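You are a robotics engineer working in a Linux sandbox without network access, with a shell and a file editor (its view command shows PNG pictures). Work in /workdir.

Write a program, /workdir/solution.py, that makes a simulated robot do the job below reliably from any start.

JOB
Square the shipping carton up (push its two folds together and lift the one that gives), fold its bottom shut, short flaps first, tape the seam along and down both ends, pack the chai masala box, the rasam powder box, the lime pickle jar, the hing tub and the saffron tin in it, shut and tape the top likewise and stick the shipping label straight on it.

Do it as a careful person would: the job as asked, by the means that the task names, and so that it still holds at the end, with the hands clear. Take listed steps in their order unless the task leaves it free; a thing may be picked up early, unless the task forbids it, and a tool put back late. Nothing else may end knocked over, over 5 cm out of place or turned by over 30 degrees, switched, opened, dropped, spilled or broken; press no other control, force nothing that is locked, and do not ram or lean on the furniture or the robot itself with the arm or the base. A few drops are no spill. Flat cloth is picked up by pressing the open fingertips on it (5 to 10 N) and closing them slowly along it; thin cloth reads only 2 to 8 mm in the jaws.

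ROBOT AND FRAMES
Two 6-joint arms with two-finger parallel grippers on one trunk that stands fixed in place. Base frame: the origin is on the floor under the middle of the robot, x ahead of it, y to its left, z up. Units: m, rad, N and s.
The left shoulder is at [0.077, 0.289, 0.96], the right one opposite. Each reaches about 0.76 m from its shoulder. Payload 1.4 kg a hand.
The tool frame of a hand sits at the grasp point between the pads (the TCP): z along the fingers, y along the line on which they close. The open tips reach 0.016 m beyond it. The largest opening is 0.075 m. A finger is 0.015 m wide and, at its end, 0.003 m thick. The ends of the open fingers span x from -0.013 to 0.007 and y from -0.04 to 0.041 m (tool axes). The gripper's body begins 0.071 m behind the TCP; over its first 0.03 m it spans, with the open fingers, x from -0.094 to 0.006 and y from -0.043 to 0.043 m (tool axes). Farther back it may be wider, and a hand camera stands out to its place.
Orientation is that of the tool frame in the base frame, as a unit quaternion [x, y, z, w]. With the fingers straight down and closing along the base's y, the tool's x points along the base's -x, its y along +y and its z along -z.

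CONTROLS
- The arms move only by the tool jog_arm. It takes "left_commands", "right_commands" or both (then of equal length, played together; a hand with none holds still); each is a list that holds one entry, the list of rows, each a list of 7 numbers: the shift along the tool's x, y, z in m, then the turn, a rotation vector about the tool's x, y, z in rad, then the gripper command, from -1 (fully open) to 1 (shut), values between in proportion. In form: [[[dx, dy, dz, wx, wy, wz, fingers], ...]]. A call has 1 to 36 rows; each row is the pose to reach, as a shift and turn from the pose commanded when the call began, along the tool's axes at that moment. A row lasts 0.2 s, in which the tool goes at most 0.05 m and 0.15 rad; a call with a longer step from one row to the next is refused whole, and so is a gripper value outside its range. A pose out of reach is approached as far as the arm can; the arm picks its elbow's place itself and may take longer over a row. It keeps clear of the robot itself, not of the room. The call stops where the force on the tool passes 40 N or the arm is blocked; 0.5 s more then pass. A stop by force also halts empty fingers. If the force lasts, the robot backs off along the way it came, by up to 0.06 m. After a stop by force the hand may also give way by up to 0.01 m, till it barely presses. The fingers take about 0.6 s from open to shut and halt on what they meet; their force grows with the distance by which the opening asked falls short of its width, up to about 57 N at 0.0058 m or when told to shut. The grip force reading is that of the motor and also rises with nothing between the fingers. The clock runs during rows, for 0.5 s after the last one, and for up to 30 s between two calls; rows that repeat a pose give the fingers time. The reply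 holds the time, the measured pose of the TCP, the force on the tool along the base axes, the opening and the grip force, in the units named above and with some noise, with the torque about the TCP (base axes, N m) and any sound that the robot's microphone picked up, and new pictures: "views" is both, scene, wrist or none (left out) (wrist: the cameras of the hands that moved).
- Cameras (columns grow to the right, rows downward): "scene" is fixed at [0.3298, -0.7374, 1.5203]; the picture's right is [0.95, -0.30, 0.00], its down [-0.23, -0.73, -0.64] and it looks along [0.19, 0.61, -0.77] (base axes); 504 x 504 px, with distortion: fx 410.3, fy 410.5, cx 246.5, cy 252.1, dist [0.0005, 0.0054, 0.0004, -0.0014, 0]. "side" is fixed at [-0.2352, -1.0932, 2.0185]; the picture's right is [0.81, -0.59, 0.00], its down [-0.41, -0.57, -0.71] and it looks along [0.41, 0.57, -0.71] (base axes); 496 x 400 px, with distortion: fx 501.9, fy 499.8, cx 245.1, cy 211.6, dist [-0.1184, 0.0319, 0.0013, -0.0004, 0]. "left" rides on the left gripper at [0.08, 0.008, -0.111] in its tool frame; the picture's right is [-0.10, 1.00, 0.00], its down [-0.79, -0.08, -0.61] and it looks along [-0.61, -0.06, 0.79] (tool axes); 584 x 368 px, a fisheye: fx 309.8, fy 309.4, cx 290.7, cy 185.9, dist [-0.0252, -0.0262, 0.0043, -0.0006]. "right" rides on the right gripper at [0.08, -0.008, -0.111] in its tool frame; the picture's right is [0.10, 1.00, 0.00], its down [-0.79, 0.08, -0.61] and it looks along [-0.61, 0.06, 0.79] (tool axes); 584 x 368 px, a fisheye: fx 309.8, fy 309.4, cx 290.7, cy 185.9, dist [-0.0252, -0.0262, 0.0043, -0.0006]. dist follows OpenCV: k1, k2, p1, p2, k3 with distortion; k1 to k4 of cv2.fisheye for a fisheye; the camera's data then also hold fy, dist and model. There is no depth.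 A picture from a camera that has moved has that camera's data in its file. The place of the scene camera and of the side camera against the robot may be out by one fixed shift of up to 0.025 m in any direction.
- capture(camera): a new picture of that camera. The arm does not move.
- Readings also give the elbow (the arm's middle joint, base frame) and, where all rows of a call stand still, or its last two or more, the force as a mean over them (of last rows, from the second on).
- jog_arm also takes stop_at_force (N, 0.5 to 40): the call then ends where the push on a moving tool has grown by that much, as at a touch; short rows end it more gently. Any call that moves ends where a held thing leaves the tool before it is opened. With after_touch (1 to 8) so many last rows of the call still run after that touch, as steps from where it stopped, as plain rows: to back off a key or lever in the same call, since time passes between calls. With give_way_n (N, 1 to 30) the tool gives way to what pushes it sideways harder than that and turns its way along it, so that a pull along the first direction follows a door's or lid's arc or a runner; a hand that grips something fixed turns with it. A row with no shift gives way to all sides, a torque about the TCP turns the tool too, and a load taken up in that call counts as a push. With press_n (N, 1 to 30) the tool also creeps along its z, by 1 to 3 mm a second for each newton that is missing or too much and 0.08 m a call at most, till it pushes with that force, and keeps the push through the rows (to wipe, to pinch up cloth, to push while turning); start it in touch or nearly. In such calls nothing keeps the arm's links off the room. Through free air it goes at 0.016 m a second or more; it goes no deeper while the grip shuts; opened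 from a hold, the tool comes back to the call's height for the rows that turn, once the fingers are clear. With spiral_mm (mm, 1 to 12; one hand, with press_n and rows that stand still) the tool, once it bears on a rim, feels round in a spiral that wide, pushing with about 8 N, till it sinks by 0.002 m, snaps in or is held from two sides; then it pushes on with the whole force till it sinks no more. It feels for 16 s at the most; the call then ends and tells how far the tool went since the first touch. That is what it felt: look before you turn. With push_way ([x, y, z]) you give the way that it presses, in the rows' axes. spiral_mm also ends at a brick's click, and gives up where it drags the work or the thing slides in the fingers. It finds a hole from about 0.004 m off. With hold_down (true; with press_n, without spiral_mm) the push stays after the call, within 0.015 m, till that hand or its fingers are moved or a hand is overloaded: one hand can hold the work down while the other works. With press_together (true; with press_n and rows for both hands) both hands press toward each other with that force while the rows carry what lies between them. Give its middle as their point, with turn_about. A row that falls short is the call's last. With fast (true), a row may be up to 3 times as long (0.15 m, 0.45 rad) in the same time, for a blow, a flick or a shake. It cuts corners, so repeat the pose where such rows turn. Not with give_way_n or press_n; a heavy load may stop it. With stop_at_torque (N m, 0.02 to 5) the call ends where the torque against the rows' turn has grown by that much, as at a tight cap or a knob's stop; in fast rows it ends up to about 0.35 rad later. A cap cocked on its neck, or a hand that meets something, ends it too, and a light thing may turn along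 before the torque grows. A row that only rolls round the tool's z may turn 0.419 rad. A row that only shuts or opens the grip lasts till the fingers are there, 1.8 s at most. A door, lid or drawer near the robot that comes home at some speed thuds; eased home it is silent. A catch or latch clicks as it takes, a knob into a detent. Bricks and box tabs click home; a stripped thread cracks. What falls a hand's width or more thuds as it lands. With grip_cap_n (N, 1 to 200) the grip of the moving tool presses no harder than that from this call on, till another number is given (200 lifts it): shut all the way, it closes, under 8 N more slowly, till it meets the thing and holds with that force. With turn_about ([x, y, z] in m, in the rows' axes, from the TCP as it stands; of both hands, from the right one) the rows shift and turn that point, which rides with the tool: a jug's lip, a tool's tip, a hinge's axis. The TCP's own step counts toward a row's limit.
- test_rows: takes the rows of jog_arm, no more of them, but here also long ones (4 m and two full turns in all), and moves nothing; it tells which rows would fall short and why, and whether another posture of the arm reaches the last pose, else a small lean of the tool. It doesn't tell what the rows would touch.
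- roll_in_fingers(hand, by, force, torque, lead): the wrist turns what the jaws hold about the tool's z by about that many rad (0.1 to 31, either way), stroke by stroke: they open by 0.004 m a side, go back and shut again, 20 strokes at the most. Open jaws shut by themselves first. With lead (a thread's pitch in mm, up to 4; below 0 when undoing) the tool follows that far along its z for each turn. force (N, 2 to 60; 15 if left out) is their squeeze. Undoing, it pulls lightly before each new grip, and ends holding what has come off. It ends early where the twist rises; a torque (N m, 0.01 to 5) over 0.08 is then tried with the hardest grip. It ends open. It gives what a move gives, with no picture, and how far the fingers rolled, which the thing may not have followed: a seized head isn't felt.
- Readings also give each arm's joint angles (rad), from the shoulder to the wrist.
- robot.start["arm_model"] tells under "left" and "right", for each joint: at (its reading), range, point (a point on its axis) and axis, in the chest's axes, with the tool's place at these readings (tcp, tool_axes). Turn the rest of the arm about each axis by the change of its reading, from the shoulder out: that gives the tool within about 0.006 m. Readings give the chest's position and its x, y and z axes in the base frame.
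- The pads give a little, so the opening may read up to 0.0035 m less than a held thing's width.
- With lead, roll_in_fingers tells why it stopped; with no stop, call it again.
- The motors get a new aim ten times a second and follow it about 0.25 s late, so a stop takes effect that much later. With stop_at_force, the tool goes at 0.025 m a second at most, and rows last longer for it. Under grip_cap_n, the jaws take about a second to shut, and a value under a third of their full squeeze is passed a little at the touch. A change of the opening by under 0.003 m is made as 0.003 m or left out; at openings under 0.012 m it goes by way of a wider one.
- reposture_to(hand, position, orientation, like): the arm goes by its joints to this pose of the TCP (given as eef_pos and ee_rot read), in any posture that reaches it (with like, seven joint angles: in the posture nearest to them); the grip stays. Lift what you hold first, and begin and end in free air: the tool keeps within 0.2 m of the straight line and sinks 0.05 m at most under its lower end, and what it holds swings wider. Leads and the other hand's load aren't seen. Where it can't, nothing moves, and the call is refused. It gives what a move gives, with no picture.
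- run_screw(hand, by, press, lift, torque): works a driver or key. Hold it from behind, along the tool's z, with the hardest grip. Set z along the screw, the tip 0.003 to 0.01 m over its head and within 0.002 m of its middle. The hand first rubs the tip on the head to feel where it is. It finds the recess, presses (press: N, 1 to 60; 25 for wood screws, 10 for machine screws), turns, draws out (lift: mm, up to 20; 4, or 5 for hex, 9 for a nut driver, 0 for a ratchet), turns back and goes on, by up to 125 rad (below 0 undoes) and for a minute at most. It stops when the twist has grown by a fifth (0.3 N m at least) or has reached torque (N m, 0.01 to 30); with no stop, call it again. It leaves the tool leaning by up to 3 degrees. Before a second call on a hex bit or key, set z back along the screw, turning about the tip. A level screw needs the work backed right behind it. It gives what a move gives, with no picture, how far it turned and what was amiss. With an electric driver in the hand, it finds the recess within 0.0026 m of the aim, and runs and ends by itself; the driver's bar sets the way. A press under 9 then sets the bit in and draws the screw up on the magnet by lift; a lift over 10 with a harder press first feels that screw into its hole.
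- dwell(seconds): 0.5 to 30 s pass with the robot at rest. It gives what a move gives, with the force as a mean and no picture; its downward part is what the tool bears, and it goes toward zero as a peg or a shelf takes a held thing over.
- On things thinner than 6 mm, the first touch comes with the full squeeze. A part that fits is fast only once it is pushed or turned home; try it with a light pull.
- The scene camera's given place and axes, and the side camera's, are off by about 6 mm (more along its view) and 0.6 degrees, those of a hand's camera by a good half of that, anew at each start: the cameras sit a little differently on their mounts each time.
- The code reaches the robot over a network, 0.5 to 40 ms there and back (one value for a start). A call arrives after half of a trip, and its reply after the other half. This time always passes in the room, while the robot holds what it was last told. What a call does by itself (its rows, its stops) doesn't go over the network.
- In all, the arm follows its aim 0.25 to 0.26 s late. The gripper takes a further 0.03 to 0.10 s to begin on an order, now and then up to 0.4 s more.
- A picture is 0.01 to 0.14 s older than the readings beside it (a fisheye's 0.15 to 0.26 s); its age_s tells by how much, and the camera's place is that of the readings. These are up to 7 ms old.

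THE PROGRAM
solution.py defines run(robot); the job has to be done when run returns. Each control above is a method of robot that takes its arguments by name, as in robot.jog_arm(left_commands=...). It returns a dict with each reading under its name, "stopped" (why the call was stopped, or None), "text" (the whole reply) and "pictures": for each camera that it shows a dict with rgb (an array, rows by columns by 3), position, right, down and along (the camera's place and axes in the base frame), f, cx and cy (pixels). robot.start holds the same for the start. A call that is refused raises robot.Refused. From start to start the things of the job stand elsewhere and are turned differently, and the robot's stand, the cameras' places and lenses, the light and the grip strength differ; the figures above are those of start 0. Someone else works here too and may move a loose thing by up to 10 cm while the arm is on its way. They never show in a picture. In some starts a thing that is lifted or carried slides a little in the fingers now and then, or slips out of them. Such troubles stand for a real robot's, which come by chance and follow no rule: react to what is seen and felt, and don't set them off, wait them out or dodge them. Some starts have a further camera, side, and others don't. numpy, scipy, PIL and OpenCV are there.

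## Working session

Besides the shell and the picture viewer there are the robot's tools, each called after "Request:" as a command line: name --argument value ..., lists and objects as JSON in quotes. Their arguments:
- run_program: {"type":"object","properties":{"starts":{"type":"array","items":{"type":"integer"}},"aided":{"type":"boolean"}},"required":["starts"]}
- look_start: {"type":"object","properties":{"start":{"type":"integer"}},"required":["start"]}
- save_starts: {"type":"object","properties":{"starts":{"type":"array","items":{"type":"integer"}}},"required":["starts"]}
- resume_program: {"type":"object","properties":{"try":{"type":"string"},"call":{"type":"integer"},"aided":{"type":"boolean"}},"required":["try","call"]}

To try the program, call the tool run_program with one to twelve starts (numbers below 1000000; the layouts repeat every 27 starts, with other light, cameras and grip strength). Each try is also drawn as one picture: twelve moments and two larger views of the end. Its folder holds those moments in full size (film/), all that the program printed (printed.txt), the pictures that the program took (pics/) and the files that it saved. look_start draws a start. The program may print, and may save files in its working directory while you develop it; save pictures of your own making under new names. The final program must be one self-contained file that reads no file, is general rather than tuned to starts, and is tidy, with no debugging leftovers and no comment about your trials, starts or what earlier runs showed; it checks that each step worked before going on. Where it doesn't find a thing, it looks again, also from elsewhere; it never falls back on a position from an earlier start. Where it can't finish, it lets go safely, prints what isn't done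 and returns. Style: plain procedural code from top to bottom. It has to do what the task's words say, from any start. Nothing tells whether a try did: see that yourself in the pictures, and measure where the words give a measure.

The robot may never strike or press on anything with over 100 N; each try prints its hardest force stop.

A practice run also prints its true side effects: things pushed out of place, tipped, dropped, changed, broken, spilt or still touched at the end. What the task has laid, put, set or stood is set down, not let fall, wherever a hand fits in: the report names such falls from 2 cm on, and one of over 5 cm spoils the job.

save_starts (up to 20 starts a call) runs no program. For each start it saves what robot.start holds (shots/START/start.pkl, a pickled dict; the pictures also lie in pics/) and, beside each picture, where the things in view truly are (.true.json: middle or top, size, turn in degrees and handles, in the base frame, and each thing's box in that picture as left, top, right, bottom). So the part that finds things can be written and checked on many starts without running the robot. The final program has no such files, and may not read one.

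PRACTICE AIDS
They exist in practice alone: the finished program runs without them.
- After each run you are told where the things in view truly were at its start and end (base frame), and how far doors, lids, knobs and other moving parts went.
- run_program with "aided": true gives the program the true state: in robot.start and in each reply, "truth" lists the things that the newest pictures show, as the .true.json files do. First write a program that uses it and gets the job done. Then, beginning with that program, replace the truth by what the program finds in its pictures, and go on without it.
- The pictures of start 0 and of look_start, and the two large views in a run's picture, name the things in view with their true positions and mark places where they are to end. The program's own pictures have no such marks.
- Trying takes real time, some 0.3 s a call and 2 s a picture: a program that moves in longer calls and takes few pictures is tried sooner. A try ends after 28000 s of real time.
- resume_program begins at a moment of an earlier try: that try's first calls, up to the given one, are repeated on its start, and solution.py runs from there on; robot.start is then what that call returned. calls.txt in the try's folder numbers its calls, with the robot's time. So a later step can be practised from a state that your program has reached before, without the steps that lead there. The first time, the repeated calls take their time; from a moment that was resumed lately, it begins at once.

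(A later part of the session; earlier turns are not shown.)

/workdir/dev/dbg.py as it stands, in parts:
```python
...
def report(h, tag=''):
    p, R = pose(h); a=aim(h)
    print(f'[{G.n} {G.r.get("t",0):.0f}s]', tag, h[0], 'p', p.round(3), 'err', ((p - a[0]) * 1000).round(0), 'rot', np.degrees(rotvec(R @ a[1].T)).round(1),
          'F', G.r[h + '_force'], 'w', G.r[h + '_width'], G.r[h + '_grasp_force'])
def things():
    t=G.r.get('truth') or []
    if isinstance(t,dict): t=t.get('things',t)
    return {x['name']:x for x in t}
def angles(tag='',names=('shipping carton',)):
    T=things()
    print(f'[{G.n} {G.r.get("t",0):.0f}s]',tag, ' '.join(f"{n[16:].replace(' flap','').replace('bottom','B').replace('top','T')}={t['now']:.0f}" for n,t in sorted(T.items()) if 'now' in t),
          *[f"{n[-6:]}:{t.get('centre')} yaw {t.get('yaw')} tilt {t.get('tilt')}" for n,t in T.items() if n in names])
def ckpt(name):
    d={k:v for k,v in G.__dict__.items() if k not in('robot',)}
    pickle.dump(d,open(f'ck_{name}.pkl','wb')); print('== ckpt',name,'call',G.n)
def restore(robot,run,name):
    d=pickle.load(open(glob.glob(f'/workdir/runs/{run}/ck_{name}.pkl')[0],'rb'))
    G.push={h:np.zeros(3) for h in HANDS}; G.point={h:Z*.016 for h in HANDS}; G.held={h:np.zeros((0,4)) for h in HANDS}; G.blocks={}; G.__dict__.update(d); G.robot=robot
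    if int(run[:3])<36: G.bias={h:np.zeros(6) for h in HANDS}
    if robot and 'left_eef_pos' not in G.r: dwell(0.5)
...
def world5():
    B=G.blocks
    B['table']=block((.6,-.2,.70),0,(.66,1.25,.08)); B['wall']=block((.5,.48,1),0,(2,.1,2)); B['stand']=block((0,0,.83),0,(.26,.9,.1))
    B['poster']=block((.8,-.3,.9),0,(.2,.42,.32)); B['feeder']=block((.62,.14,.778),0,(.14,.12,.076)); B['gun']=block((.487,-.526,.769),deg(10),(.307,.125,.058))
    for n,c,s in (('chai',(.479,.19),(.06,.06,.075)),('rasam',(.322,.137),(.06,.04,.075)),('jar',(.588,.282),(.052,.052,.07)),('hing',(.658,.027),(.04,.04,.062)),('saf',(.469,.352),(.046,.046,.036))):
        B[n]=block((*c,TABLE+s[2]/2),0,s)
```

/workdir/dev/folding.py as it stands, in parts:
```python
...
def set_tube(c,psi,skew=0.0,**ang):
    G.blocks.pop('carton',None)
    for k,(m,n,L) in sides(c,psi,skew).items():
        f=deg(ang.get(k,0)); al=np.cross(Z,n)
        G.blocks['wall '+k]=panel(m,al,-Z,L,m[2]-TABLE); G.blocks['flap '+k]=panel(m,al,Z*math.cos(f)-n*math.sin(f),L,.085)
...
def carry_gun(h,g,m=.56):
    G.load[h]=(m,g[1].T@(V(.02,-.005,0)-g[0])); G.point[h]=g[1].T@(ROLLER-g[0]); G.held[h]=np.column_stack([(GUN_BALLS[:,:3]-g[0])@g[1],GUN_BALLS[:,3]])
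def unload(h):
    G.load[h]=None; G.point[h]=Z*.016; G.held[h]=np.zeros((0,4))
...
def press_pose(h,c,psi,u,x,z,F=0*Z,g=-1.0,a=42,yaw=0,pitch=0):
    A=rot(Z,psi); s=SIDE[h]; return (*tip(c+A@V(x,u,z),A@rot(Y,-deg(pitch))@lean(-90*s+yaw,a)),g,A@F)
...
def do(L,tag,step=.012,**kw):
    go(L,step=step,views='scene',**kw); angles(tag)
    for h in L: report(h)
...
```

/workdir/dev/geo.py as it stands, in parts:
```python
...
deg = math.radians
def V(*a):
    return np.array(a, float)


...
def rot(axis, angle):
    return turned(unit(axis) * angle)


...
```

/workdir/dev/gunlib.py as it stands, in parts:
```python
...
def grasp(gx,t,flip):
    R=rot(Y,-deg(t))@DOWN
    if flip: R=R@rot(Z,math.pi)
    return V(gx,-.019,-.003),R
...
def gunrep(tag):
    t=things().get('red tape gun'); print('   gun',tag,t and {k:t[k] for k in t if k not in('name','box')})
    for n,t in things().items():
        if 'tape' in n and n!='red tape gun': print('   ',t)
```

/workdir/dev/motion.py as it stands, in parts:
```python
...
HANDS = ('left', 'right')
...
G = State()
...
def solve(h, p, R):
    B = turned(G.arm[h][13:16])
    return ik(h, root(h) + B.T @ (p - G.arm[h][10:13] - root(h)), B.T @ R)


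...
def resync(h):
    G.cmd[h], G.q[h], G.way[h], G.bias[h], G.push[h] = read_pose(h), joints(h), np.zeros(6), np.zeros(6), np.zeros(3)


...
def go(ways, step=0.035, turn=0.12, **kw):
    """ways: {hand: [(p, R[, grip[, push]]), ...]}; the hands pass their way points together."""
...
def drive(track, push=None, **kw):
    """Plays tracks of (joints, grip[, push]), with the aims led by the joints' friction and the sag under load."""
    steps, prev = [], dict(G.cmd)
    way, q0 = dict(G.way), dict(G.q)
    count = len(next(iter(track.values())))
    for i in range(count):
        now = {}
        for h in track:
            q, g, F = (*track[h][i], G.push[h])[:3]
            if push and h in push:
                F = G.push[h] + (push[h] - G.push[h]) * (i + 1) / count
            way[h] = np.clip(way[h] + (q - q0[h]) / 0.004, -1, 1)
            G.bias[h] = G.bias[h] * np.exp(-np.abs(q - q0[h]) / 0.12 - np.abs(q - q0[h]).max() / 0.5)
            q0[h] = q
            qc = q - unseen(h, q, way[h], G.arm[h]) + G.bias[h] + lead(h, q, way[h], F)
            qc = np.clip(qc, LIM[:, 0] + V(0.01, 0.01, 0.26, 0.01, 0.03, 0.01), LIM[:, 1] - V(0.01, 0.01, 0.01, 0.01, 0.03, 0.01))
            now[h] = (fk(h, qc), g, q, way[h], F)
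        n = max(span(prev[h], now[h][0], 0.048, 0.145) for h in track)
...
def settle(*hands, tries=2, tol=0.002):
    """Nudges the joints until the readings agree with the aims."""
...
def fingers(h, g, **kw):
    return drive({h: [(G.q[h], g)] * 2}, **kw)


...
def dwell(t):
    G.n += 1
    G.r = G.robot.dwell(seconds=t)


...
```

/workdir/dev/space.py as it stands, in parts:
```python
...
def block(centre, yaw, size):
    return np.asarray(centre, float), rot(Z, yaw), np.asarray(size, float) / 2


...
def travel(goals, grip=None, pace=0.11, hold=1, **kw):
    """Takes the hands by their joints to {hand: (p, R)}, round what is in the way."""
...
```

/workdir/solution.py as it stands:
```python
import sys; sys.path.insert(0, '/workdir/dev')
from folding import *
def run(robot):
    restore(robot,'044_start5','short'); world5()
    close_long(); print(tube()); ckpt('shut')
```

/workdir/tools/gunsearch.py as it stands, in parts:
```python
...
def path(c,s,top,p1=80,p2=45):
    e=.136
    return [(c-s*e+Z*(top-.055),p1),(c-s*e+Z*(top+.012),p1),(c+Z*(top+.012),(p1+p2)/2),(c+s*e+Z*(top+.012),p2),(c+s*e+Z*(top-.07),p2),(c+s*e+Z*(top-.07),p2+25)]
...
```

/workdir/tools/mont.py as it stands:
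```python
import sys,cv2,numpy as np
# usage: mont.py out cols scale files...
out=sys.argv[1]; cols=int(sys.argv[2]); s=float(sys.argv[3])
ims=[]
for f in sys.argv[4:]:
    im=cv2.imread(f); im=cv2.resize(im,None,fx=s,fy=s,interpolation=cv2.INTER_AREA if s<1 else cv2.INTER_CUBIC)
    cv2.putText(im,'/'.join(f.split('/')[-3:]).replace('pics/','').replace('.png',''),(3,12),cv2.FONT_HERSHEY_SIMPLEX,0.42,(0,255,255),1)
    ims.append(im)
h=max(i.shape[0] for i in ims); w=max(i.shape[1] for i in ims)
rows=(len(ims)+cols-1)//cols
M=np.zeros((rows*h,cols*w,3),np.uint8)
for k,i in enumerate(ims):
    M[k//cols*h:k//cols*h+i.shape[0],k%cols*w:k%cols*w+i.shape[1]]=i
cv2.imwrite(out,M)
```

```bash
cd /workdir; cat dev/folding.py; cat runs/023_start5/solution.py
```

```text
from tipping import *
def short_pose(h,c,psi,ph,a,pitch,d=.06,out=0.0,dv=0.0,roll=0):
    """c: middle of the rim"""
    A=rot(Z,psi); s=SIDE[h]; f=deg(ph); n=V(0,s*math.cos(f),math.sin(f)); t=V(0,-s*math.sin(f),math.cos(f))
    return tip(c+A@(V(dv,s*.12,-.004)+t*d+n*(.006+out)), A@lean(-90*s,a,roll)@rot(X,deg(pitch)*s*(1 if roll==0 else -1)))
def long_pose(h,c,psi,side,ph,a,pitch,d=.06,out=0.0,du=0.0,roll=0):
    """side +1: far flap. out>0: outer face, <0: inner face"""
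    A=rot(Z,psi); s=SIDE[h]; f=deg(ph); n=V(side*math.cos(f),0,math.sin(f)); t=V(-side*math.sin(f),0,math.cos(f))
    return tip(c+A@(V(side*.085,du,0)+t*d+n*out), A@lean(-90*s,a,roll)@rot(X,deg(pitch)*s*(1 if roll==0 else -1)))
def both(L,**kw): go({h:[s[h] for s in L] for h in HANDS},**kw)
def tube():
    snap('side'); T=things(); snap('scene'); T.update(things())
    l,r=(V(*T[f'shipping carton {n} wall']['centre']) for n in HANDS); c=(l+r)/2+Z*.051
    return c, math.atan2((l-r)[1],(l-r)[0])-math.pi/2
def short_push(h,c,psi,ph,M,d=.06,**k):
    s=SIDE[h]; f=deg(ph); n=rot(Z,psi)@V(0,s*math.cos(f),math.sin(f))
    return (*short_pose(h,c,psi,ph,d=d,**k),1.0,-n*M/d)
def panel(mid,along,up,length,height):
    return mid+up*height/2, np.column_stack([along,np.cross(up,along),up]), V(length,.004,height)/2
def sides(c,psi,skew=0.0):
    """name: (hinge middle, outward normal, length); skew = short walls' turn against square"""
    v,u=rot(Z,psi)@X,rot(Z,psi)@Y; w,n=rot(Z,psi+skew)@X,rot(Z,psi+skew)@Y
    return {'left':(c+u*.12-Z*.004,n,.17),'right':(c-u*.12-Z*.004,-n,.17),'far':(c+w*.085,v,.24),'near':(c-w*.085,-v,.24)}
def set_tube(c,psi,skew=0.0,**ang):
    G.blocks.pop('carton',None)
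    for k,(m,n,L) in sides(c,psi,skew).items():
        f=deg(ang.get(k,0)); al=np.cross(Z,n)
        G.blocks['wall '+k]=panel(m,al,-Z,L,m[2]-TABLE); G.blocks['flap '+k]=panel(m,al,Z*math.cos(f)-n*math.sin(f),L,.085)
def tube():
    snap('side'); T=things(); snap('scene'); T.update(things())
    l,r=(V(*T[f'shipping carton {n} wall']['centre']) for n in HANDS); c=(l+r)/2+Z*.051
    return c, math.atan2((l-r)[1],(l-r)[0])-math.pi/2, deg(T['shipping carton left wall']['now']-90)
def pinch_pose(name,c,psi,skew,ph,extra=0.0,pitch=20,d=.06,dv=0.0,g=1.0,down=0.0):
    m,n,L=sides(c,psi,skew)[name]; s=SIDE[name]; w=np.cross(n,Z)*s
    B=np.column_stack([w,np.cross(Z,w),Z])
    return (*tip(m+w*dv+rot(w,s*deg(ph))@Z*d, rot(w,s*deg(ph+extra))@B@lean(0,pitch)),g,-Z*down)
def bridge_pose(h,c,psi,up,u=-.072,dv=0.0,pitch=0,a=50,F=0):
    s=SIDE[h]; A=rot(Z,psi); R=A@rot(Y,-deg(pitch))@lean(-90*s,a,180)
    return c+A@V(dv,s*u,up)-R@V(-.013,0,.016),R,1.0,-Z*F
def long_pinch(h,c,psi,ph,extra,a,roll,u,d=.06,g=1.0,down=0.0):
    s=SIDE[h]; A=rot(Z,psi)
    return (*tip(c+A@(V(.087,s*u,0)+rot(Y,-deg(ph))@Z*d),A@rot(Y,-deg(ph+extra))@lean(-90*s,a,roll)),g,-Z*down)
GUN_BALLS=np.array([(x,-.019,0,.017) for x in (-.14,-.11,-.08,-.05,-.02)]+[(.039+.028*math.cos(a),.008+.028*math.sin(a),z,.026) for a in np.arange(6)*1.047 for z in (-.006,.006)]+[(.1415,-.0505,z,.012) for z in (-.018,0,.018)]+[(.105,-.03,z,.018) for z in (-.012,.012)])
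def carry_gun(h,g,m=.56):
    G.load[h]=(m,g[1].T@(V(.02,-.005,0)-g[0])); G.point[h]=g[1].T@(ROLLER-g[0]); G.held[h]=np.column_stack([(GUN_BALLS[:,:3]-g[0])@g[1],GUN_BALLS[:,3]])
def unload(h):
    G.load[h]=None; G.point[h]=Z*.016; G.held[h]=np.zeros((0,4))
def long_push(h,c,psi,side,ph,M,a,pitch,d=.06,out=0.0,du=0.0,roll=0):
    f=deg(ph); n=rot(Z,psi)@V(side*math.cos(f),0,math.sin(f))
    return (*long_pose(h,c,psi,side,ph,a,pitch,d,out+.006,du,roll),1.0,-n*M/d)
def hold_pose(c,psi,u,up,F=0,g=-1.0,a=42,dv=0.0,yaw=0):
    A=rot(Z,psi); return (*tip(c+A@V(dv,u,.002+up),A@lean(-90+yaw,a)),g,-Z*F)
def press_pose(h,c,psi,u,x,z,F=0*Z,g=-1.0,a=42,yaw=0,pitch=0):
    A=rot(Z,psi); s=SIDE[h]; return (*tip(c+A@V(x,u,z),A@rot(Y,-deg(pitch))@lean(-90*s+yaw,a)),g,A@F)
def long_pinch(h,c,psi,ph,extra,a,roll,u,d=.06,g=1.0,down=0.0,side=1):
    s=SIDE[h]; A=rot(Z,psi)
    return (*tip(c+A@(V(.086*side,s*u,0)+rot(Y,-side*deg(ph))@Z*d),A@rot(Y,-side*deg(ph+extra))@lean(-90*s,a,roll)),g,-Z*down)
def do(L,tag,step=.012,**kw):
    go(L,step=step,views='scene',**kw); angles(tag)
    for h in L: report(h)
sw=lambda L:{h:[s[h] for s in L] for h in HANDS}
def tube():
    T={}
    for n in ('side','scene'): snap(n); T.update(things())
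    t=T['shipping carton']; psi=deg((t['yaw']+180)%180-90); sk=deg(T['shipping carton left wall']['now']-90) if 'shipping carton left wall' in T else 0
    if all(f'shipping carton {n} wall' in T for n in HANDS):
        l,r=(V(*T[f'shipping carton {n} wall']['centre']) for n in HANDS); return (l+r)/2+Z*.051, math.atan(-(l-r)[0]/(l-r)[1]), sk
    return V(*t['centre'])+Z*.051+rot(Z,psi+sk)@X*.085*(1 if t['yaw']<0 else -1),psi,sk
def crease_short(goal):
    h='right'; ang={'far':-5}
    for name,e0,pitch in (('right',0,28),('left',15,30)):
        c,psi,sk=tube(); print(c,psi,sk); set_tube(c,psi,sk,**ang); goal=V(*goal[:2],c[2])
        at=lambda ph,ex,k,m=0,**kw: pinch_pose(name,c+(goal-c)*m,psi*(1-m),sk*k,ph,ex,pitch,d=kw.pop('d',.055),**kw)
        travel({h:at(0,e0,1,d=.115)},grip=-1.0)
        do({h:[at(0,e0,1,g=-1),at(0,e0,1,g=0),at(0,e0/2,1,g=.7),at(0,0,1),at(0,0,1),at(0,0,1,1,down=-1),at(0,0,1,1,down=3)]},'pinch',.01,turn=.08)
        do({h:[at(5,10,.8,1,down=5),at(20,14,.4,1,down=6),at(35,14,0,1,down=6),at(45,14,0,1,down=6)]},'45',.01,turn=.08)
        do({h:[at(25,0,0,1,down=1),at(22,0,0,1,g=0),at(22,0,0,1,d=.125,g=0)]},'free',.01,turn=.08)
        ang[name]=22
def fold_short():
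    c,psi,sk=tube(); print(c,psi,sk); set_tube(c,psi,0,left=25,right=25,far=-5)
    def at(ph,M=.2,**k):
        s={h:short_push(h,c,psi,ph,M,a=42,pitch=-22,**k) for h in HANDS}
        p,R,g,F=s['right']; s['right']=(*tip(p+R[:,2]*.016,rot(Z,psi)@rot(Y,-deg(4))@lean(90,42,180)),g,F); return s
    travel(at(25,0,out=.04),grip=1.0)
    do(sw([at(25,0),at(35,.1),at(45,.15),at(60),at(75),at(90),at(105),at(80,.05),at(60,0),at(45,0,out=.02)]),'free')
def fold_long():
    c,psi,sk=tube(); print(c,psi,sk); set_tube(c,psi,0,left=52,right=52,far=-5)
    lp=lambda ph,ex,**k: long_pinch('left',c,psi,ph,ex,70,0,.09,**k)
    travel({'left':lp(0,10,d=.12)},grip=-.6)
    do({'left':[lp(0,10,g=-.6),lp(0,10,g=.2),lp(-2,4,g=.7),lp(-3,0,down=1),lp(-3,0,down=4)]},'pinch')
    br=lambda up,**k: bridge_pose('right',c,psi,up,dv=-.024,pitch=2,a=46,**k)
    do({'right':[br(.085,u=.03),br(.085),br(.05,F=1),br(-.006,F=5)]},'bridge')
    do({'left':[lp(5,10,down=5),lp(25,8,down=6),lp(42,8,down=6)]},'45',turn=.08)
    do({'right':[br(.04),br(.11,u=-.05)]},'unbridge')
    do({'left':[lp(50,8,down=6)]},'58',turn=.08); set_tube(c,psi,0,left=90,right=90,far=58)
    def fp(ph,F,out=0):
        f=deg(ph); A=rot(Z,psi); return (*tip(c+A@V(.085-.05*math.sin(f),-.07,.05*math.cos(f)+.003+out),A@lean(70,45,30)),1.0,A@V(-.3*math.cos(f),0,-1)*F)
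    travel({'right':fp(58,0,.04)},grip=1.0)
    do({'right':[fp(58,0),fp(58,4)]},'on')
    p,R=aim('left')
    do({'left':[(p,R,.4,0*Z),(p,R,.4),(p+rot(Z,psi)@V(0,.06,.025),R,.4)]},'left off')
    do({'right':[fp(75,7),fp(90,10),fp(90,13)]},'far shut')
    c0=c; c,psi,sk=tube(); print(c,psi,sk); set_tube(c,psi,0,left=90,right=90,far=90)
    lp=lambda ph,ex,**k: long_pinch('left',c,psi,ph,ex,78,0,.09,side=-1,**k)
    a=lp(0,0,g=0); off=rot(Z,psi)@V(0,.06,.03)
    travel({'left':(a[0]+off,a[1])},grip=-.3)
    do({'left':[lp(0,5,g=-.3),lp(0,5,g=.4),lp(3,5,g=.7),lp(8,8,down=1),lp(8,8,down=1),lp(25,8,down=2),lp(52,8,down=2)]},'52',turn=.08)
    a=lp(28,0,g=.2)
    do({'left':[lp(28,0),a,(a[0]+off,a[1],.2)]},'free')
    set_tube(c,psi,0,left=90,right=90,far=90,near=28)
    pr=lambda x,z,F=0*Z: press_pose('left',c,psi,.06,x,z,F,a=54)
    travel({'left':pr(-.04,.11)},grip=-1.0)
    do({'left':[pr(-.04,.066),pr(-.02,.066,V(2,0,-1)),pr(0,.055,V(3,0,-3)),pr(.004,.04,V(3,0,-4)),pr(.004,.02,V(2,0,-7)),pr(0,.002,V(0,0,-12)),pr(0,.002,V(0,0,-18))]},'shut')
    do({'right':[fp(90,0,.01),fp(90,0,.06)]},'right off')
class Flap:
    """poses for one flap"""
    def __init__(s,name,c,psi,skew,tilt,off=0.0):
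        s.m,s.n,L=sides(c,psi,skew)[name]; s.k=np.cross(s.n,Z); s.tilt=tilt
        s.way=s.k*np.sign(s.k@rot(Z,psi)@(X if name in HANDS else -Y)); s.m=s.m-s.way*off
    def at(s,ph,th,w=0.0,d=.055,M=0.0,down=0.0,up=0.0,tilt=None,g=None):
        R=rot(s.k,deg(th))@lean(math.degrees(math.atan2(s.way[1],s.way[0])),s.tilt if tilt is None else tilt)
        F=rot(s.k,deg(ph)); p=s.m+F@Z*d-rot(s.k,deg(th))@s.n*max(0,w/2-.002)+Z*up
        return (*tip(p,R),1-w/.0375 if g is None else g,-F@s.n*M/d-Z*down)
def fold_flap(h,f,f2,last,M,e0=0,bend=47,extra=12,between_=None,tilt2=None,edge=.003):
    travel({h:f.at(0,e0,d=.115)},grip=-.6)
    go({h:[f.at(0,e0,g=-.6),f.at(0,e0/2,g=.3),f.at(0,0,g=.7),f.at(0,0),f.at(0,0)]},step=.012,turn=.08); report(h,'pinch')
    if G.r[h+'_grasp_force']<30: fingers(h,.7); fingers(h,1.0); report(h,'again')
    f=f2
    go({h:[f.at(0,0,down=3)]},step=.01,turn=.08)
    if between_: between_(0)
    do({h:[f.at(5,5+extra*.7,down=5),f.at(20,20+extra,down=6),f.at(bend-10,bend-10+extra,down=6)]},'bent',.01,turn=.08)
    if between_: between_(1)
    b=bend+8; t2=f.tilt if tilt2 is None else tilt2
    do({h:[f.at(bend,bend+extra,down=5),f.at(b,b,M=M*.7,down=1),f.at(b,b-12,.018,M=M*.7),f.at(b+3,b-30,.034,M=M*.7,up=edge/2),f.at(b+7,0,.052,M=M*.7,up=edge,tilt=t2)]},'rolled',.01,turn=.1)
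    do({h:[f.at(75,0,.058,M=M*.85,up=edge,tilt=t2,d=.052),f.at(last,0,.058,M=M,up=edge,tilt=t2,d=.05),f.at(last,0,.058,M=M,up=edge,tilt=t2,d=.05,down=1)]},'down')
    do({h:[f.at(70,0,.058,M=M*.4,up=edge,tilt=t2),f.at(50,0,.058,up=edge,tilt=t2,d=.06),f.at(50,0,.058,up=.07,tilt=t2,d=.06)]},'free',.02)
def close_flaps(goal):
    ang={'far':-5}
    for name,e0,pitch in (('right',0,28),('left',15,30)):
        c,psi,sk=tube(); print(c,psi,sk); set_tube(c,psi,sk,**ang)
        fold_flap('right',Flap(name,c,psi,sk,pitch),Flap(name,V(*goal[:2],c[2]),0,sk*.5,pitch),102,.22,e0)
        ang[name]=52
    c,psi,sk=tube(); print(c,psi,sk); set_tube(c,psi,0,**ang); ckpt('short')
    br=lambda up,u=-.067,**k: bridge_pose('right',c,psi,up,u,dv=-.026,pitch=2,a=47,**k)
    def bridge(i):
        if i==0:
            travel({'right':br(.09,-.05)},grip=1.0); do({'right':[br(.08,-.075),br(.05,-.072,F=1),br(-.006,F=5)]},'bridge')
        else: do({'right':[br(.04),br(.11,u=-.05)]},'unbridge')
    f=Flap('far',c,psi,0,70,.09); fold_flap('left',f,f,90,.4,bend=52,extra=8,between_=bridge,tilt2=58,edge=.007)
    c,psi,sk=tube(); print(c,psi,sk); set_tube(c,psi,0,left=90,right=90,far=48); ckpt('far')
    f=Flap('near',c,psi,0,78,.09); fold_flap('left',f,f,90,.4,bend=50,extra=8,tilt2=58,edge=.007)
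def close_long():
    c,psi,sk=tube(); print(c,psi,sk); set_tube(c,psi,0,left=52,right=52,far=-5)
    br=lambda up,u=-.067,**k: bridge_pose('right',c,psi,up,u,dv=-.026,pitch=2,a=47,**k)
    def bridge(i):
        if i==0:
            do({'right':[br(.09,.03),br(.08,-.075),br(.05,-.072,F=1),br(-.006,F=5)]},'bridge')
        else: do({'right':[br(.04),br(.11,u=-.05)]},'unbridge')
    f=Flap('far',c,psi,0,70,.09); fold_flap('left',f,f,90,.4,bend=52,extra=8,between_=bridge,tilt2=58,edge=.007)
    c,psi,sk=tube(); print(c,psi,sk); set_tube(c,psi,0,left=90,right=90,far=48); ckpt('far')
    f=Flap('near',c,psi,0,78,.09); fold_flap('left',f,f,90,.4,bend=52,extra=8,tilt2=58,edge=.007)
def pinch(h,f,e0=0):
    travel({h:f.at(0,e0,d=.115)},grip=-.6)
    go({h:[f.at(0,e0,g=-.6),f.at(0,e0/2,g=.3),f.at(0,0,g=.7),f.at(0,0),f.at(0,0)]},step=.012,turn=.08); report(h,'pinch')
    if G.r[h+'_grasp_force']<30: fingers(h,.7); fingers(h,1.0); report(h,'again')
def close_long():
    c,psi,sk=tube(); print(c,psi,sk); set_tube(c,psi,0,left=52,right=52,far=-5); A=rot(Z,psi)
    br=lambda up,u=-.067,**k: bridge_pose('right',c,psi,up,u,dv=-.026,pitch=2,a=47,**k)
    f=Flap('far',c,psi,0,70,.09); h='left'
    pinch(h,f); go({h:[f.at(0,0,down=3)]})
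    do({'right':[br(.09,.03),br(.08,-.075),br(.05,-.072,F=1),br(-.006,F=5)]},'bridge')
    do({h:[f.at(5,11,down=5),f.at(20,28,down=6),f.at(40,45,down=5)]},'bent',.01,turn=.08)
    do({'right':[br(.04),br(.11,u=-.05)]},'unbridge')
    do({h:[f.at(55,57,down=4),f.at(70,70,down=4)]},'70',.01,turn=.08); set_tube(c,psi,0,left=90,right=90,far=70)
    def fp(ph,F,out=0):
        a=deg(ph); return (*tip(c+A@V(.085-.058*math.sin(a),-.035,.058*math.cos(a)+.003+out),A@lean(70,40,20)),1.0,-A@V(math.cos(a),0,math.sin(a))*F)
    print(rate('right',[fp(70,0,.04),fp(90,0)],first=22))
    travel({'right':fp(70,0,.04)},grip=1.0)
    do({'right':[fp(72,0),fp(76,7)]},'on')
    p,R=aim(h)
    do({h:[(p,R,.65,0*Z),(p,R,.65),(p,R,.65),(p+A@V(0,.06,.008),R,.65)]},'left off')
    do({'right':[fp(90,10),fp(90,18)]},'far shut')
    c,psi,sk=tube(); print(c,psi,sk); set_tube(c,psi,0,left=90,right=90,far=90); ckpt('far')
    f=Flap('near',c,psi,0,78,.09); pinch(h,f); M=.4; edge=.007; t2=56; b=62
    do({h:[f.at(5,11,down=3),f.at(20,28,down=4),f.at(45,50,down=4),f.at(b,b,M=M*.7)]},'bent',.01,turn=.08)
    do({h:[f.at(b,b-12,.018,M=M*.7),f.at(b+3,b-30,.034,M=M*.7,up=edge/2),f.at(b+7,0,.06,M=M*.8,up=edge,tilt=t2)]},'rolled',.01,turn=.1)
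    do({h:[f.at(80,0,.075,M=M,up=edge,tilt=t2,d=.05),press_pose(h,c,psi,.085,0,.003,-Z*16,a=t2),press_pose(h,c,psi,.085,0,.003,-Z*18,a=t2)]},'down')
    do({'right':[fp(90,0,.01),fp(90,0,.06)]},'right off')
def close_long():
    c,psi,sk=tube(); print(c,psi,sk); set_tube(c,psi,0,left=52,right=52,far=-5); A=rot(Z,psi)
    br=lambda up,u=-.067,dv=-.026,a=47,**k: bridge_pose('right',c,psi,up,u,dv=dv,pitch=2,a=a,**k)
    f=Flap('far',c,psi,0,70,.09); h='left'
    pinch(h,f); go({h:[f.at(0,0,down=3)]})
    do({'right':[br(.09,.03),br(.08,-.075),br(.05,-.072,F=1),br(-.006,F=5)]},'bridge')
    do({h:[f.at(5,11,down=5),f.at(20,28,down=6),f.at(40,45,down=5)]},'bent',.01,turn=.08)
    do({'right':[br(.04),br(.11,u=-.03)]},'unbridge')
    do({h:[f.at(55,57,down=4),f.at(72,72,down=4)]},'70',.01,turn=.08)
    a=f.at(38,38,g=.3)
    do({h:[f.at(38,38),a,(a[0]+A@V(0,.06,.03),a[1],.3)]},'free',.01,turn=.1); set_tube(c,psi,0,left=90,right=90,far=38); ckpt('far')
    f=Flap('near',c,psi,0,78,.09); pinch(h,f)
    do({h:[f.at(5,11,down=3),f.at(20,28,down=4),f.at(45,50,down=4),f.at(68,68,down=4)]},'bent',.01,turn=.08)
    bar=lambda up,F=0,dv=.008: br(up,-.025,dv,50,F=F)
    do({'right':[bar(.11,0,.015),bar(.075,0,.015),bar(.05,3,.015),bar(.025,6),bar(.018,9)]},'bar')
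    p,R=aim(h)
    do({h:[(p,R,.65,0*Z),(p,R,.65),(p,R,.65),(p+A@V(0,.06,.008),R,.65)]},'left off')
    do({'right':[bar(0,12,.003),bar(-.002,15,.003)]},'down'); set_tube(c,psi,0,left=90,right=90,far=90,near=90)
    c1,psi1,sk=tube(); print(c1,psi1,sk)
    pr=lambda z,F=0: press_pose(h,c1,psi1,.085,0,z,-Z*F,a=54)
    travel({h:pr(.04)},grip=-1.0)
    do({h:[pr(.004),pr(.002,18)]},'hold')
    do({'right':[bar(.01),bar(.1)]},'right off')
def close_long():
    c,psi,sk=tube(); print(c,psi,sk); set_tube(c,psi,0,left=52,right=52,far=-5); A=rot(Z,psi)
    br=lambda up,u=-.067,dv=-.026,a=47,**k: bridge_pose('right',c,psi,up,u,dv=dv,pitch=2,a=a,**k)
    bar=lambda up,dv,F=0: br(up,-.025,dv,50,F=F)
    f=Flap('far',c,psi,0,70,.09); h='left'
    pinch(h,f); go({h:[f.at(0,0,down=3)]})
    do({'right':[br(.09,.03),br(.08,-.075),br(.05,-.072,F=1),br(-.006,F=5)]},'bridge')
    do({h:[f.at(5,11,down=5),f.at(20,28,down=6),f.at(40,45,down=5)]},'bent',.01,turn=.08)
    do({'right':[br(.04),br(.09,u=-.04)]},'unbridge')
    do({h:[f.at(55,57,down=4),f.at(64,64,down=4)],'right':[bar(.08,0),bar(.07,.031)]},'64',.01,turn=.08); settle('right')
    def leave():
        p,R=aim(h); do({h:[(p,R,.65,0*Z),(p,R,.65),(p,R,.65),(p+A@V(0,.06,.012),R,.65)]},'left off')
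    do({'right':[bar(.04,.031,1),bar(.03,.031,6)]},'bar'); leave()
    do({'right':[bar(.01,.033,8),bar(.002,.036,10)]},'far shut')
    c,psi,sk=tube(); print(c,psi,sk); set_tube(c,psi,0,left=90,right=90,far=90); ckpt('far')
    f=Flap('near',c,psi,0,78,.09); pinch(h,f)
    do({h:[f.at(5,11,down=3),f.at(20,28,down=4),f.at(50,55,down=4)]},'bent',.01,turn=.08)
    do({'right':[bar(.04,.036,2),bar(.085,.036),bar(.08,.002)]},'lifted'); go({h:[f.at(64,64,down=4)]},step=.01,turn=.08); settle('right')
    do({'right':[bar(.055,.002,1),bar(.04,.002,5),bar(.03,.002,11)]},'bar'); leave()
    do({'right':[bar(.01,0,14),bar(0,0,16)]},'down'); set_tube(c,psi,0,left=90,right=90,far=90,near=90)
    c1,psi1,sk=tube(); print(c1,psi1,sk)
    pr=lambda z,F=0: press_pose(h,c1,psi1,.085,0,z,-Z*F,a=54)
    travel({h:pr(.04)},grip=-1.0)
    do({h:[pr(.004),pr(.002,18)]},'hold')
    do({'right':[bar(.01,0),bar(.1,0)]},'right off')
import sys; sys.path.insert(0, '/workdir/dev')
from dbg import *
ROLLER=V(.1415,-.0505,0)
def grasp(gx,t,flip):
    R=rot(Y,-deg(t))@DOWN
    if flip: R=R@rot(Z,math.pi)
    return V(gx,-.019,-.003),R
def gun(p,s,psi):
    a=deg(psi); gx=-math.cos(a)*s-math.sin(a)*Z; gy=-math.sin(a)*s+math.cos(a)*Z
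    R=np.column_stack([gx,gy,np.cross(gx,gy)]); return p-R@ROLLER,R
def on(o,g,d=0*Z): return o[0]+o[1]@g[0]+d, o[1]@g[1]
def gunrep(tag):
    t=things().get('red tape gun'); print('   gun',tag,t and {k:t[k] for k in t if k not in('name','box')})
def run(robot):
    restore(robot,'011_start5','cal'); h='right'
    o=(V(.488,-.522,.769),rot(Z,deg(10))); g=grasp(-.05,15,0)
    swing({h:on(o,g,Z*.1)},grip=-0.3)
    go({h:[on(o,g,Z*.04)]}); settle(h); go({h:[on(o,g)]},step=.015); settle(h)
    fingers(h,1.0); report(h,'grip')
    G.load[h]=(0.3,g[1].T@(V(.02,-.005,0)-g[0]))
    go({h:[on(o,g,Z*.03)]*2},step=.01,views='scene'); report(h,'lift'); gunrep('lift')
    o=(V(.52,-.56,.769),rot(Z,deg(40)))
    go({h:[on(o,g,Z*.03)]*2},step=.02,turn=.08,views='scene'); report(h,'turned'); gunrep('turned')
    go({h:[on(o,g,Z*.004)]},step=.01); G.load[h]=None; go({h:[on(o,g)]*2}); fingers(h,-.3)
    go({h:[on(o,g,Z*.12)]},views='scene'); gunrep('put')
    t=things()['red tape gun']; o=(V(*t['centre'])+V(.001,.004,0),rot(Z,deg(t['yaw'])))
    g=grasp(-.052,30,1)
    swing({h:on(o,g,Z*.12)}); print(G.q[h])
    go({h:[on(o,g,Z*.04)]}); settle(h); go({h:[on(o,g)]},step=.015); settle(h)
    fingers(h,1.0,views='both'); report(h,'grip'); gunrep('grip')
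    G.load[h]=(0.3,g[1].T@(V(.02,-.005,0)-g[0]))
    go({h:[on(o,g,Z*.05)]*2},step=.01,views='scene'); report(h,'lift'); gunrep('lift')
    go({h:[on(o,g,Z*.2)]})
    swing({h:on(gun(V(.48,-.36,.85),Y,75),g)},rate=.08,hold=2,views='both'); report(h,'up'); gunrep('up'); print(G.q[h], gun(V(.48,-.36,.85),Y,75))
    snap('side'); G.g=g
    ckpt('gun')
```

```bash
cd /workdir; cat runs/049_start5/printed.txt | tail -50; cat runs/021_start5/solution.py; cat tools/last.sh tools/pl.sh
```

```text
[ 0.448 -0.144  0.927] 0.024585209369860073 -0.04188790204786401
[67 192s] pinch l p [ 0.533 -0.039  0.985] err [ 3. -3. -3.] rot [ 0.4 -0.4  0.2] F [4.7, -2.8, 0.7] w 0.0027 58.9
[69 198s] bridge back B=1 back wall=88 front B=-0 front T=-0 left B=79 left T=-0 left wall=92 right B=82 carton:[0.363, -0.161, 0.876] yaw -87.0 tilt 90
[69 198s]  r p [ 0.421 -0.069  0.959] err [ 2. 11. 18.] rot [3.  0.1 1.4] F [-1.6, 5.2, 11.0] w 0.0 44.9
[70 201s] bent back B=45 back wall=88 front B=-0 front T=0 left B=90 left T=-0 left wall=92 right B=91 carton:[0.363, -0.165, 0.876] yaw -86.0 tilt 90
[70 201s]  l p [ 0.494 -0.043  0.964] err [ 3. -6. -9.] rot [1.  1.4 2. ] F [5.2, -7.0, 3.7] w 0.0027 59.4
[71 204s] unbridge back B=46 back T=0 back wall=88 front B=-0 left B=89 left T=-0 left wall=92 right B=85 carton:[0.36, -0.165, 0.876] yaw -87.0 tilt 90
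[71 204s]  r p [ 0.428 -0.105  1.036] err [ 7.  2. -1.] rot [-0.1 -0.2 -0.6] F [0.8, 1.8, -1.8] w 0.0 45.6
[72 206s] 64 back B=64 back wall=88 front B=-0 left B=89 left T=-0 left wall=92 right B=87 right wall=92 carton:[0.354, -0.156, 0.877] yaw -88.0 tilt 90
[72 206s]  l p [ 0.477 -0.041  0.949] err [ 1. -3. -4.] rot [0.5 1.4 0.6] F [1.6, -1.4, 6.5] w 0.0027 58.9
[72 206s]  r p [ 0.484 -0.121  1.014] err [ 6.  1. -3.] rot [-0.1  0.1 -0.7] F [-6.8, 2.0, -1.1] w 0.0 45.5
[75 209s] bar back B=68 back wall=88 front B=-0 left B=89 left T=-0 left wall=92 right B=88 right wall=92 carton:[0.355, -0.156, 0.876] yaw -88.0 tilt 90
[75 209s]  r p [ 0.478 -0.124  0.997] err [ 1. -2. 20.] rot [ 0.3 -0.8 -0.1] F [-2.8, 0.4, 15.7] w 0.0 45.4
[76 211s] left off back B=87 back wall=88 front B=-0 left B=90 left T=-0 left wall=92 right B=90 right wall=92 carton:[0.358, -0.154, 0.88] yaw -89.0 tilt 90
[76 211s]  l p [0.477 0.021 0.958] err [ 2. -1. -8.] rot [1.3 0.5 0.8] F [3.3, -1.9, -1.8] w 0.0127 0.1
[77 213s] far shut back B=90 back wall=88 front B=-0 left B=90 left T=-0 left wall=92 right B=90 right wall=92 carton:[0.36, -0.15, 0.876] yaw -89.0 tilt 90
[77 213s]  r p [ 0.481 -0.123  0.965] err [-2. -1. 16.] rot [-0.5  0.3 -0.3] F [-3.6, 1.2, 19.2] w 0.0 45.5
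[ 0.4465 -0.1455  0.927 ] 0.020573228603026256 0.03490658503988659
== ckpt far call 79
[81 220s] pinch l p [ 0.363 -0.046  0.978] err [ 4. -4. -7.] rot [1.3 0.2 1.5] F [1.4, 0.0, 2.7] w 0.0027 58.7
[82 223s] bent back B=90 back wall=88 front B=51 left B=90 left T=-0 left wall=92 right B=90 right wall=92 carton:[0.362, -0.15, 0.876] yaw -89.0 tilt 90
[82 223s]  l p [ 0.406 -0.047  0.958] err [ 1. -6. -6.] rot [ 0.3 -2.5 -0.2] F [-4.0, 0.0, 4.4] w 0.0027 58.6
[83 226s] lifted back B=53 back wall=89 front B=52 left B=88 left T=-0 left wall=91 right B=88 right wall=91 carton:[0.362, -0.149, 0.877] yaw -89.0 tilt 90
[83 226s]  r p [ 0.453 -0.125  1.027] err [ 6. -0.  0.] rot [-0.1 -0.4 -0. ] F [5.4, -0.6, 0.6] w 0.0 45.7
[87 230s] bar back B=70 back wall=90 front B=69 left B=89 left T=-0 left wall=90 right B=89 right wall=90 carton:[0.365, -0.145, 0.876] yaw -88.0 tilt 90
[87 230s]  r p [ 0.446 -0.125  0.994] err [-1. -1. 17.] rot [-0.4  0.6 -0.6] F [-3.6, 0.5, 20.9] w 0.0 45.4
[88 233s] left off back B=90 back wall=90 front B=90 left B=90 left T=-0 left wall=90 right B=90 right wall=90 carton:[0.363, -0.144, 0.881] yaw -86.0 tilt 90
[88 233s]  l p [0.413 0.018 0.961] err [ 3. -1. -3.] rot [1.1 0.  0.9] F [-0.9, -1.9, -2.7] w 0.013 0.0
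[89 234s] down back B=90 back wall=90 front B=90 left B=90 left T=-0 left wall=90 right B=90 right wall=90 carton:[0.363, -0.142, 0.879] yaw -86.0 tilt 90
[89 234s]  r p [ 0.448 -0.123  0.961] err [ 3.  2. 13.] rot [-2.5 -0.  -0.5] F [0.8, 3.8, 27.3] w 0.0 45.1
[ 0.45   -0.1365  0.9305] 0.07393903765794041 -0.008726646259971648
   stopped: stopped in row 7 (left hand): the arm was blocked (hand on something outside); the commanded pose is now the measured one []
[93 242s] hold back B=89 back wall=90 front B=90 left B=90 left T=-0 left wall=90 right B=90 right wall=90 carton:[0.364, -0.139, 0.876] yaw -86.0 tilt 90
[93 242s]  l p [ 0.444 -0.043  0.943] err [ 1.  1. -1.] rot [-0.1 -0.1 -0.1] F [0.5, -0.5, 2.9] w 0.0751 0.0
[94 245s] right off back B=79 back wall=90 front B=80 front T=-1 left B=89 left T=-0 left wall=90 right B=89 carton:[0.364, -0.139, 0.876] yaw -86.0 tilt 90
[94 245s]  r p [ 0.447 -0.132  1.138] err [ 2. -8. 91.] rot [11.4 -7.4 -1. ] F [0.7, 1.7, -2.9] w 0.0 45.5
(array([ 0.4488, -0.1338,  0.927 ]), 0.06981317007977318, -0.008726646259971648)
== ckpt shut call 96
import sys; sys.path.insert(0, '/workdir/dev')
from dbg import *
def run(robot):
    restore(robot,'020_start5','s75')
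    f=G.flat; A=rot(Z,f[2]); W=lambda x,y,z: V(f[0],f[1],TABLE)+A@V(x,y,z)
    RL=rot(Y,deg(-12))@lean(-90,15,-90); RR=rot(Y,deg(-5))@lean(90,-8,90); hz=.001
    RR2=lean(80,27,80); RL2=rot(Y,deg(-15))@lean(-90,30,-90)
    def at(t,ph,b,sl=0,sr=0):
        B=V(0,b,.004); u=V(0,math.cos(deg(ph)),math.sin(deg(ph))); a=deg(180-t+ph); w=V(0,math.cos(a),math.sin(a)); n=V(0,w[2],-w[1])
        pl=B+.24*u+sl*w+n*0.007 if sl else B+.243*u-Z*.004
        pr=B+(.17-sr)*w-n*0.007*min(1,t/60)+w*0.003*max(0,1-t/60)
        k=np.clip((t-15)/60,0,1)
        return {'left':tip(W(*pl),between((X,RL),(X,RL2),np.clip((t-45)/40,0,1))[1]),'right':tip(W(*pr),between((X,RR),(X,RR2),k)[1])}
    def path(L,F,down=0):
        S=[at(*x) for x in L]; d=unit(S[-1]['left'][0]-S[-1]['right'][0])
        go({h:[s[h] for s in S] for h in HANDS},step=0.012,push={'left':-F*d-Z*down,'right':F*d},views='scene')
        tl,tr=[pose(h)[0]+pose(h)[1][:,2]*.016 for h in HANDS]
        angles(f'{L[-1]} AC {np.linalg.norm(tl-tr):.3f} aim {np.linalg.norm(S[-1]["left"][0]+S[-1]["left"][1][:,2]*.016-S[-1]["right"][0]-S[-1]["right"][1][:,2]*.016):.3f}')
    RL2=rot(Y,deg(-30))@lean(-90,35,-90); RR2=rot(Y,deg(-12))@lean(90,27,90)
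    path([(85,5,-.06,0.012,.012),(100,20,-.05,.012,.012)],3)
    path([(110,30,-.04,0.012,.012),(120,38,-.02,.012,.012)],3)
    path([(135,50,0,0.012,.012),(150,62,.02,.012,.012)],3)
    snap('side'); dwell(3)
    for h in HANDS: report(h)
    path([(135,50,0,0.012,.012),(120,38,-.02,.012,.012),(100,20,-.05,0.012,.012),(90,0,-.06,.012,.012)],0)
    go({'left':[(aim('left')[0]+V(0,.04,.02),RL2)],'right':[(aim('right')[0]+V(0,-.11,.04),RR2)]},views='scene'); angles('free')
    dwell(10); snap('side'); angles('free')
    dwell(30); snap('side'); angles('free')
    ckpt('sq')
#!/bin/bash
# montage of the pictures of the newest run: last.sh cols scale [glob]
d=$(ls -dt /workdir/runs/*/ | head -1)
python3 /workdir/tools/mont.py /workdir/v/a.png $1 $2 $(ls $d/pics/${3:-*}.png | grep -v /000_)
#!/bin/bash
# print the head of the newest run's output that the tool's reply leaves out
d=$(ls -dt /workdir/runs/*/ | head -1)
head -c -${1:-2400} $d/printed.txt | cut -c1-220
```

View /workdir/runs/049_start5/film.png

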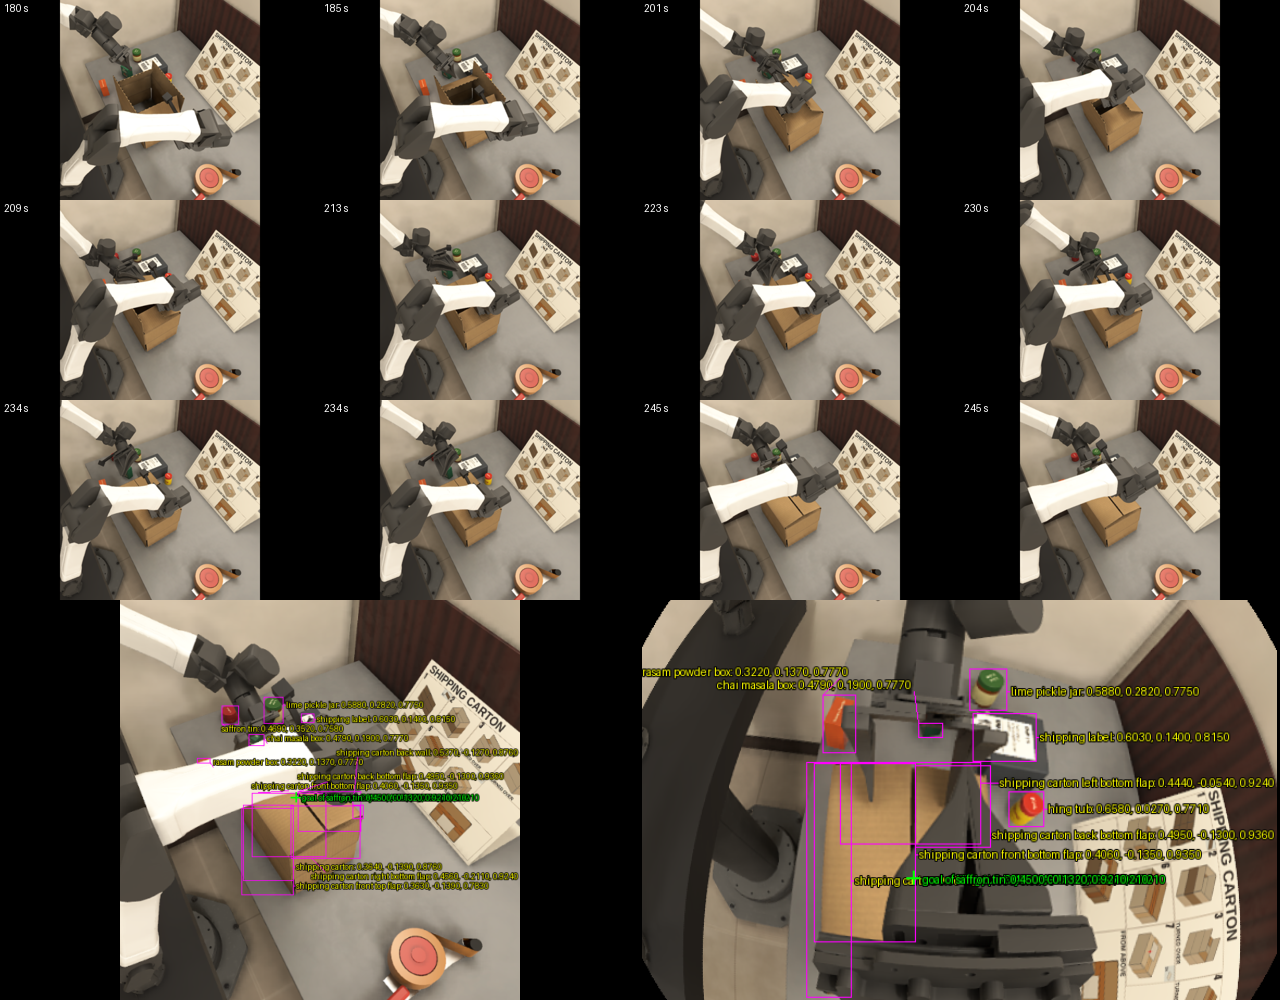

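```bash
cd /workdir; python3 - <<'E'
import re
s=open('dev/motion.py').read()
s=s.replace("""                for h in track:
                    resync(h)
                break""","""                for h in HANDS:
                    resync(h)
                break""")
open('dev/motion.py','w').write(s)
E
cat > solution.py <<'E'
import sys; sys.path.insert(0, '/workdir/dev')
from folding import *
def run(robot):
    restore(robot,'049_start5','shut'); world5()
    dwell(.5)
    for h in HANDS: resync(h)
    c,psi=V(.4488,-.1338,.927),.0698; set_tube(c,psi,0,left=90,right=90,far=90,near=90)
    pr=lambda z,F=0: press_pose('left',c,psi,.085,0,z,-Z*F,a=54)
    do({'left':[pr(.008,4),pr(.004,8),pr(.002,10),pr(.002,12)]},'hold')
    h='right'
    o=(V(.488,-.522,.769),rot(Z,deg(10))); g=grasp(-.05,15,0)
    travel({h:on(o,g,Z*.1)},grip=-0.3)
    go({h:[on(o,g,Z*.04)]}); settle(h); go({h:[on(o,g)]},step=.015); settle(h)
    fingers(h,1.0); report(h,'grip')
    carry_gun(h,g)
    go({h:[on(o,g,Z*.02)]*2},step=.01)
    o=(V(.52,-.56,.769),rot(Z,deg(40)))
    go({h:[on(o,g,Z*.02)]*2},step=.02,turn=.08); report(h,'turned')
    go({h:[on(o,g,Z*.004)]},step=.01); unload(h); go({h:[on(o,g)]*2}); fingers(h,-.3)
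    go({h:[on(o,g,Z*.08)]},views='scene'); gunrep('put')
    t=things()['red tape gun']; o=(V(*t['centre'])+V(.001,.004,0),rot(Z,deg(t['yaw'])))
    G.blocks['gun']=block(o[0],deg(t['yaw']),(.307,.125,.058))
    g=grasp(-.052,30,1)
    travel({h:on(o,g,Z*.1)}); print(G.q[h])
    go({h:[on(o,g,Z*.04)]}); settle(h); go({h:[on(o,g)]},step=.015); settle(h)
    fingers(h,1.0); report(h,'grip'); G.blocks.pop('gun')
    carry_gun(h,g); G.g=g
    go({h:[on(o,g,Z*.05)]*2},step=.01,views='scene'); report(h,'lift'); gunrep('lift')
    A=rot(Z,psi); s=A@Y
    travel({h:on(gun(c+A@V(0,-.17,-.05),s,85),g)},pace=.08,views='both'); report(h,'up'); gunrep('up'); angles('up')
    print(gun(c+A@V(0,-.17,-.05),s,85))
    G.box=(c,psi)
    ckpt('gun')
E
cat > tools/s1.py <<'E'
import sys,pickle; sys.path.insert(0,'/workdir/dev')
from folding import *
restore(None,'049_start5','shut'); world5()
c,psi=V(.4488,-.1338,.927),.0698; set_tube(c,psi,0,left=90,right=90,far=90,near=90)
A=rot(Z,psi); s=A@Y; g=grasp(-.052,30,1); carry_gun('right',g); G.grip['right']=1
for u,z in ((-.17,-.05),(-.136,-.055),(-.136,0),(-.12,.014),(-.06,.014),(0,.014),(.06,.014),(.12,.014),(.136,0),(.136,-.055)):
    print(u,z,[(ps,round(solve('right',*on(gun(c+A@V(0,u,z),s,ps),g))[1],2)) for ps in (20,30,40,50,60,70,80,90,100)])
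print(on(gun(c+A@V(0,0,.014),s,60),g))
E
python3 tools/s1.py
```

```text
-0.17 -0.05 [(20, np.float64(0.34)), (30, np.float64(0.45)), (40, np.float64(0.6)), (50, np.float64(0.78)), (60, np.float64(0.98)), (70, np.float64(1.02)), (80, np.float64(1.04)), (90, np.float64(1.07)), (100, np.float64(1.1))]
-0.136 -0.055 [(20, np.float64(0.28)), (30, np.float64(0.4)), (40, np.float64(0.54)), (50, np.float64(0.7)), (60, np.float64(0.89)), (70, np.float64(1.03)), (80, np.float64(1.03)), (90, np.float64(1.03)), (100, np.float64(1.03))]
-0.136 0 [(20, np.float64(0.28)), (30, np.float64(0.4)), (40, np.float64(0.54)), (50, np.float64(0.7)), (60, np.float64(0.89)), (70, np.float64(1.04)), (80, np.float64(1.02)), (90, np.float64(1.02)), (100, np.float64(1.04))]
-0.12 0.014 [(20, np.float64(0.26)), (30, np.float64(0.37)), (40, np.float64(0.51)), (50, np.float64(0.67)), (60, np.float64(0.86)), (70, np.float64(0.97)), (80, np.float64(0.96)), (90, np.float64(0.97)), (100, np.float64(0.99))]
-0.06 0.014 [(20, np.float64(0.2)), (30, np.float64(0.3)), (40, np.float64(0.43)), (50, np.float64(0.57)), (60, np.float64(0.73)), (70, np.float64(0.91)), (80, np.float64(0.93)), (90, np.float64(0.96)), (100, np.float64(1.01))]
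0 0.014 [(20, np.float64(0.16)), (30, np.float64(0.26)), (40, np.float64(0.37)), (50, np.float64(0.49)), (60, np.float64(0.64)), (70, np.float64(0.81)), (80, np.float64(0.87)), (90, np.float64(0.94)), (100, np.float64(1.02))]
0.06 0.014 [(20, -0.43), (30, -0.26), (40, -0.08), (50, np.float64(0.36)), (60, np.float64(0.54)), (70, np.float64(0.67)), (80, np.float64(0.79)), (90, np.float64(0.9)), (100, np.float64(1.01))]
0.12 0.014 [(20, -1.12), (30, -0.87), (40, -0.63), (50, -0.38), (60, -0.11), (70, np.float64(0.45)), (80, np.float64(0.66)), (90, np.float64(0.83)), (100, np.float64(0.98))]
0.136 0 [(20, -1.26), (30, -0.99), (40, -0.72), (50, -0.44), (60, -0.15), (70, np.float64(0.45)), (80, np.float64(0.68)), (90, np.float64(0.86)), (100, np.float64(1.02))]
0.136 -0.055 [(20, -1.14), (30, -0.81), (40, -0.5), (50, -0.18), (60, np.float64(0.49)), (70, np.float64(0.63)), (80, np.float64(0.77)), (90, np.float64(0.93)), (100, np.float64(1.11))]
(array([ 0.4469, -0.0643,  1.1243]), array([[-0.4686, -0.0604,  0.8814],
       [-0.4668,  0.8639, -0.189 ],
       [-0.75  , -0.5   , -0.433 ]]))
```

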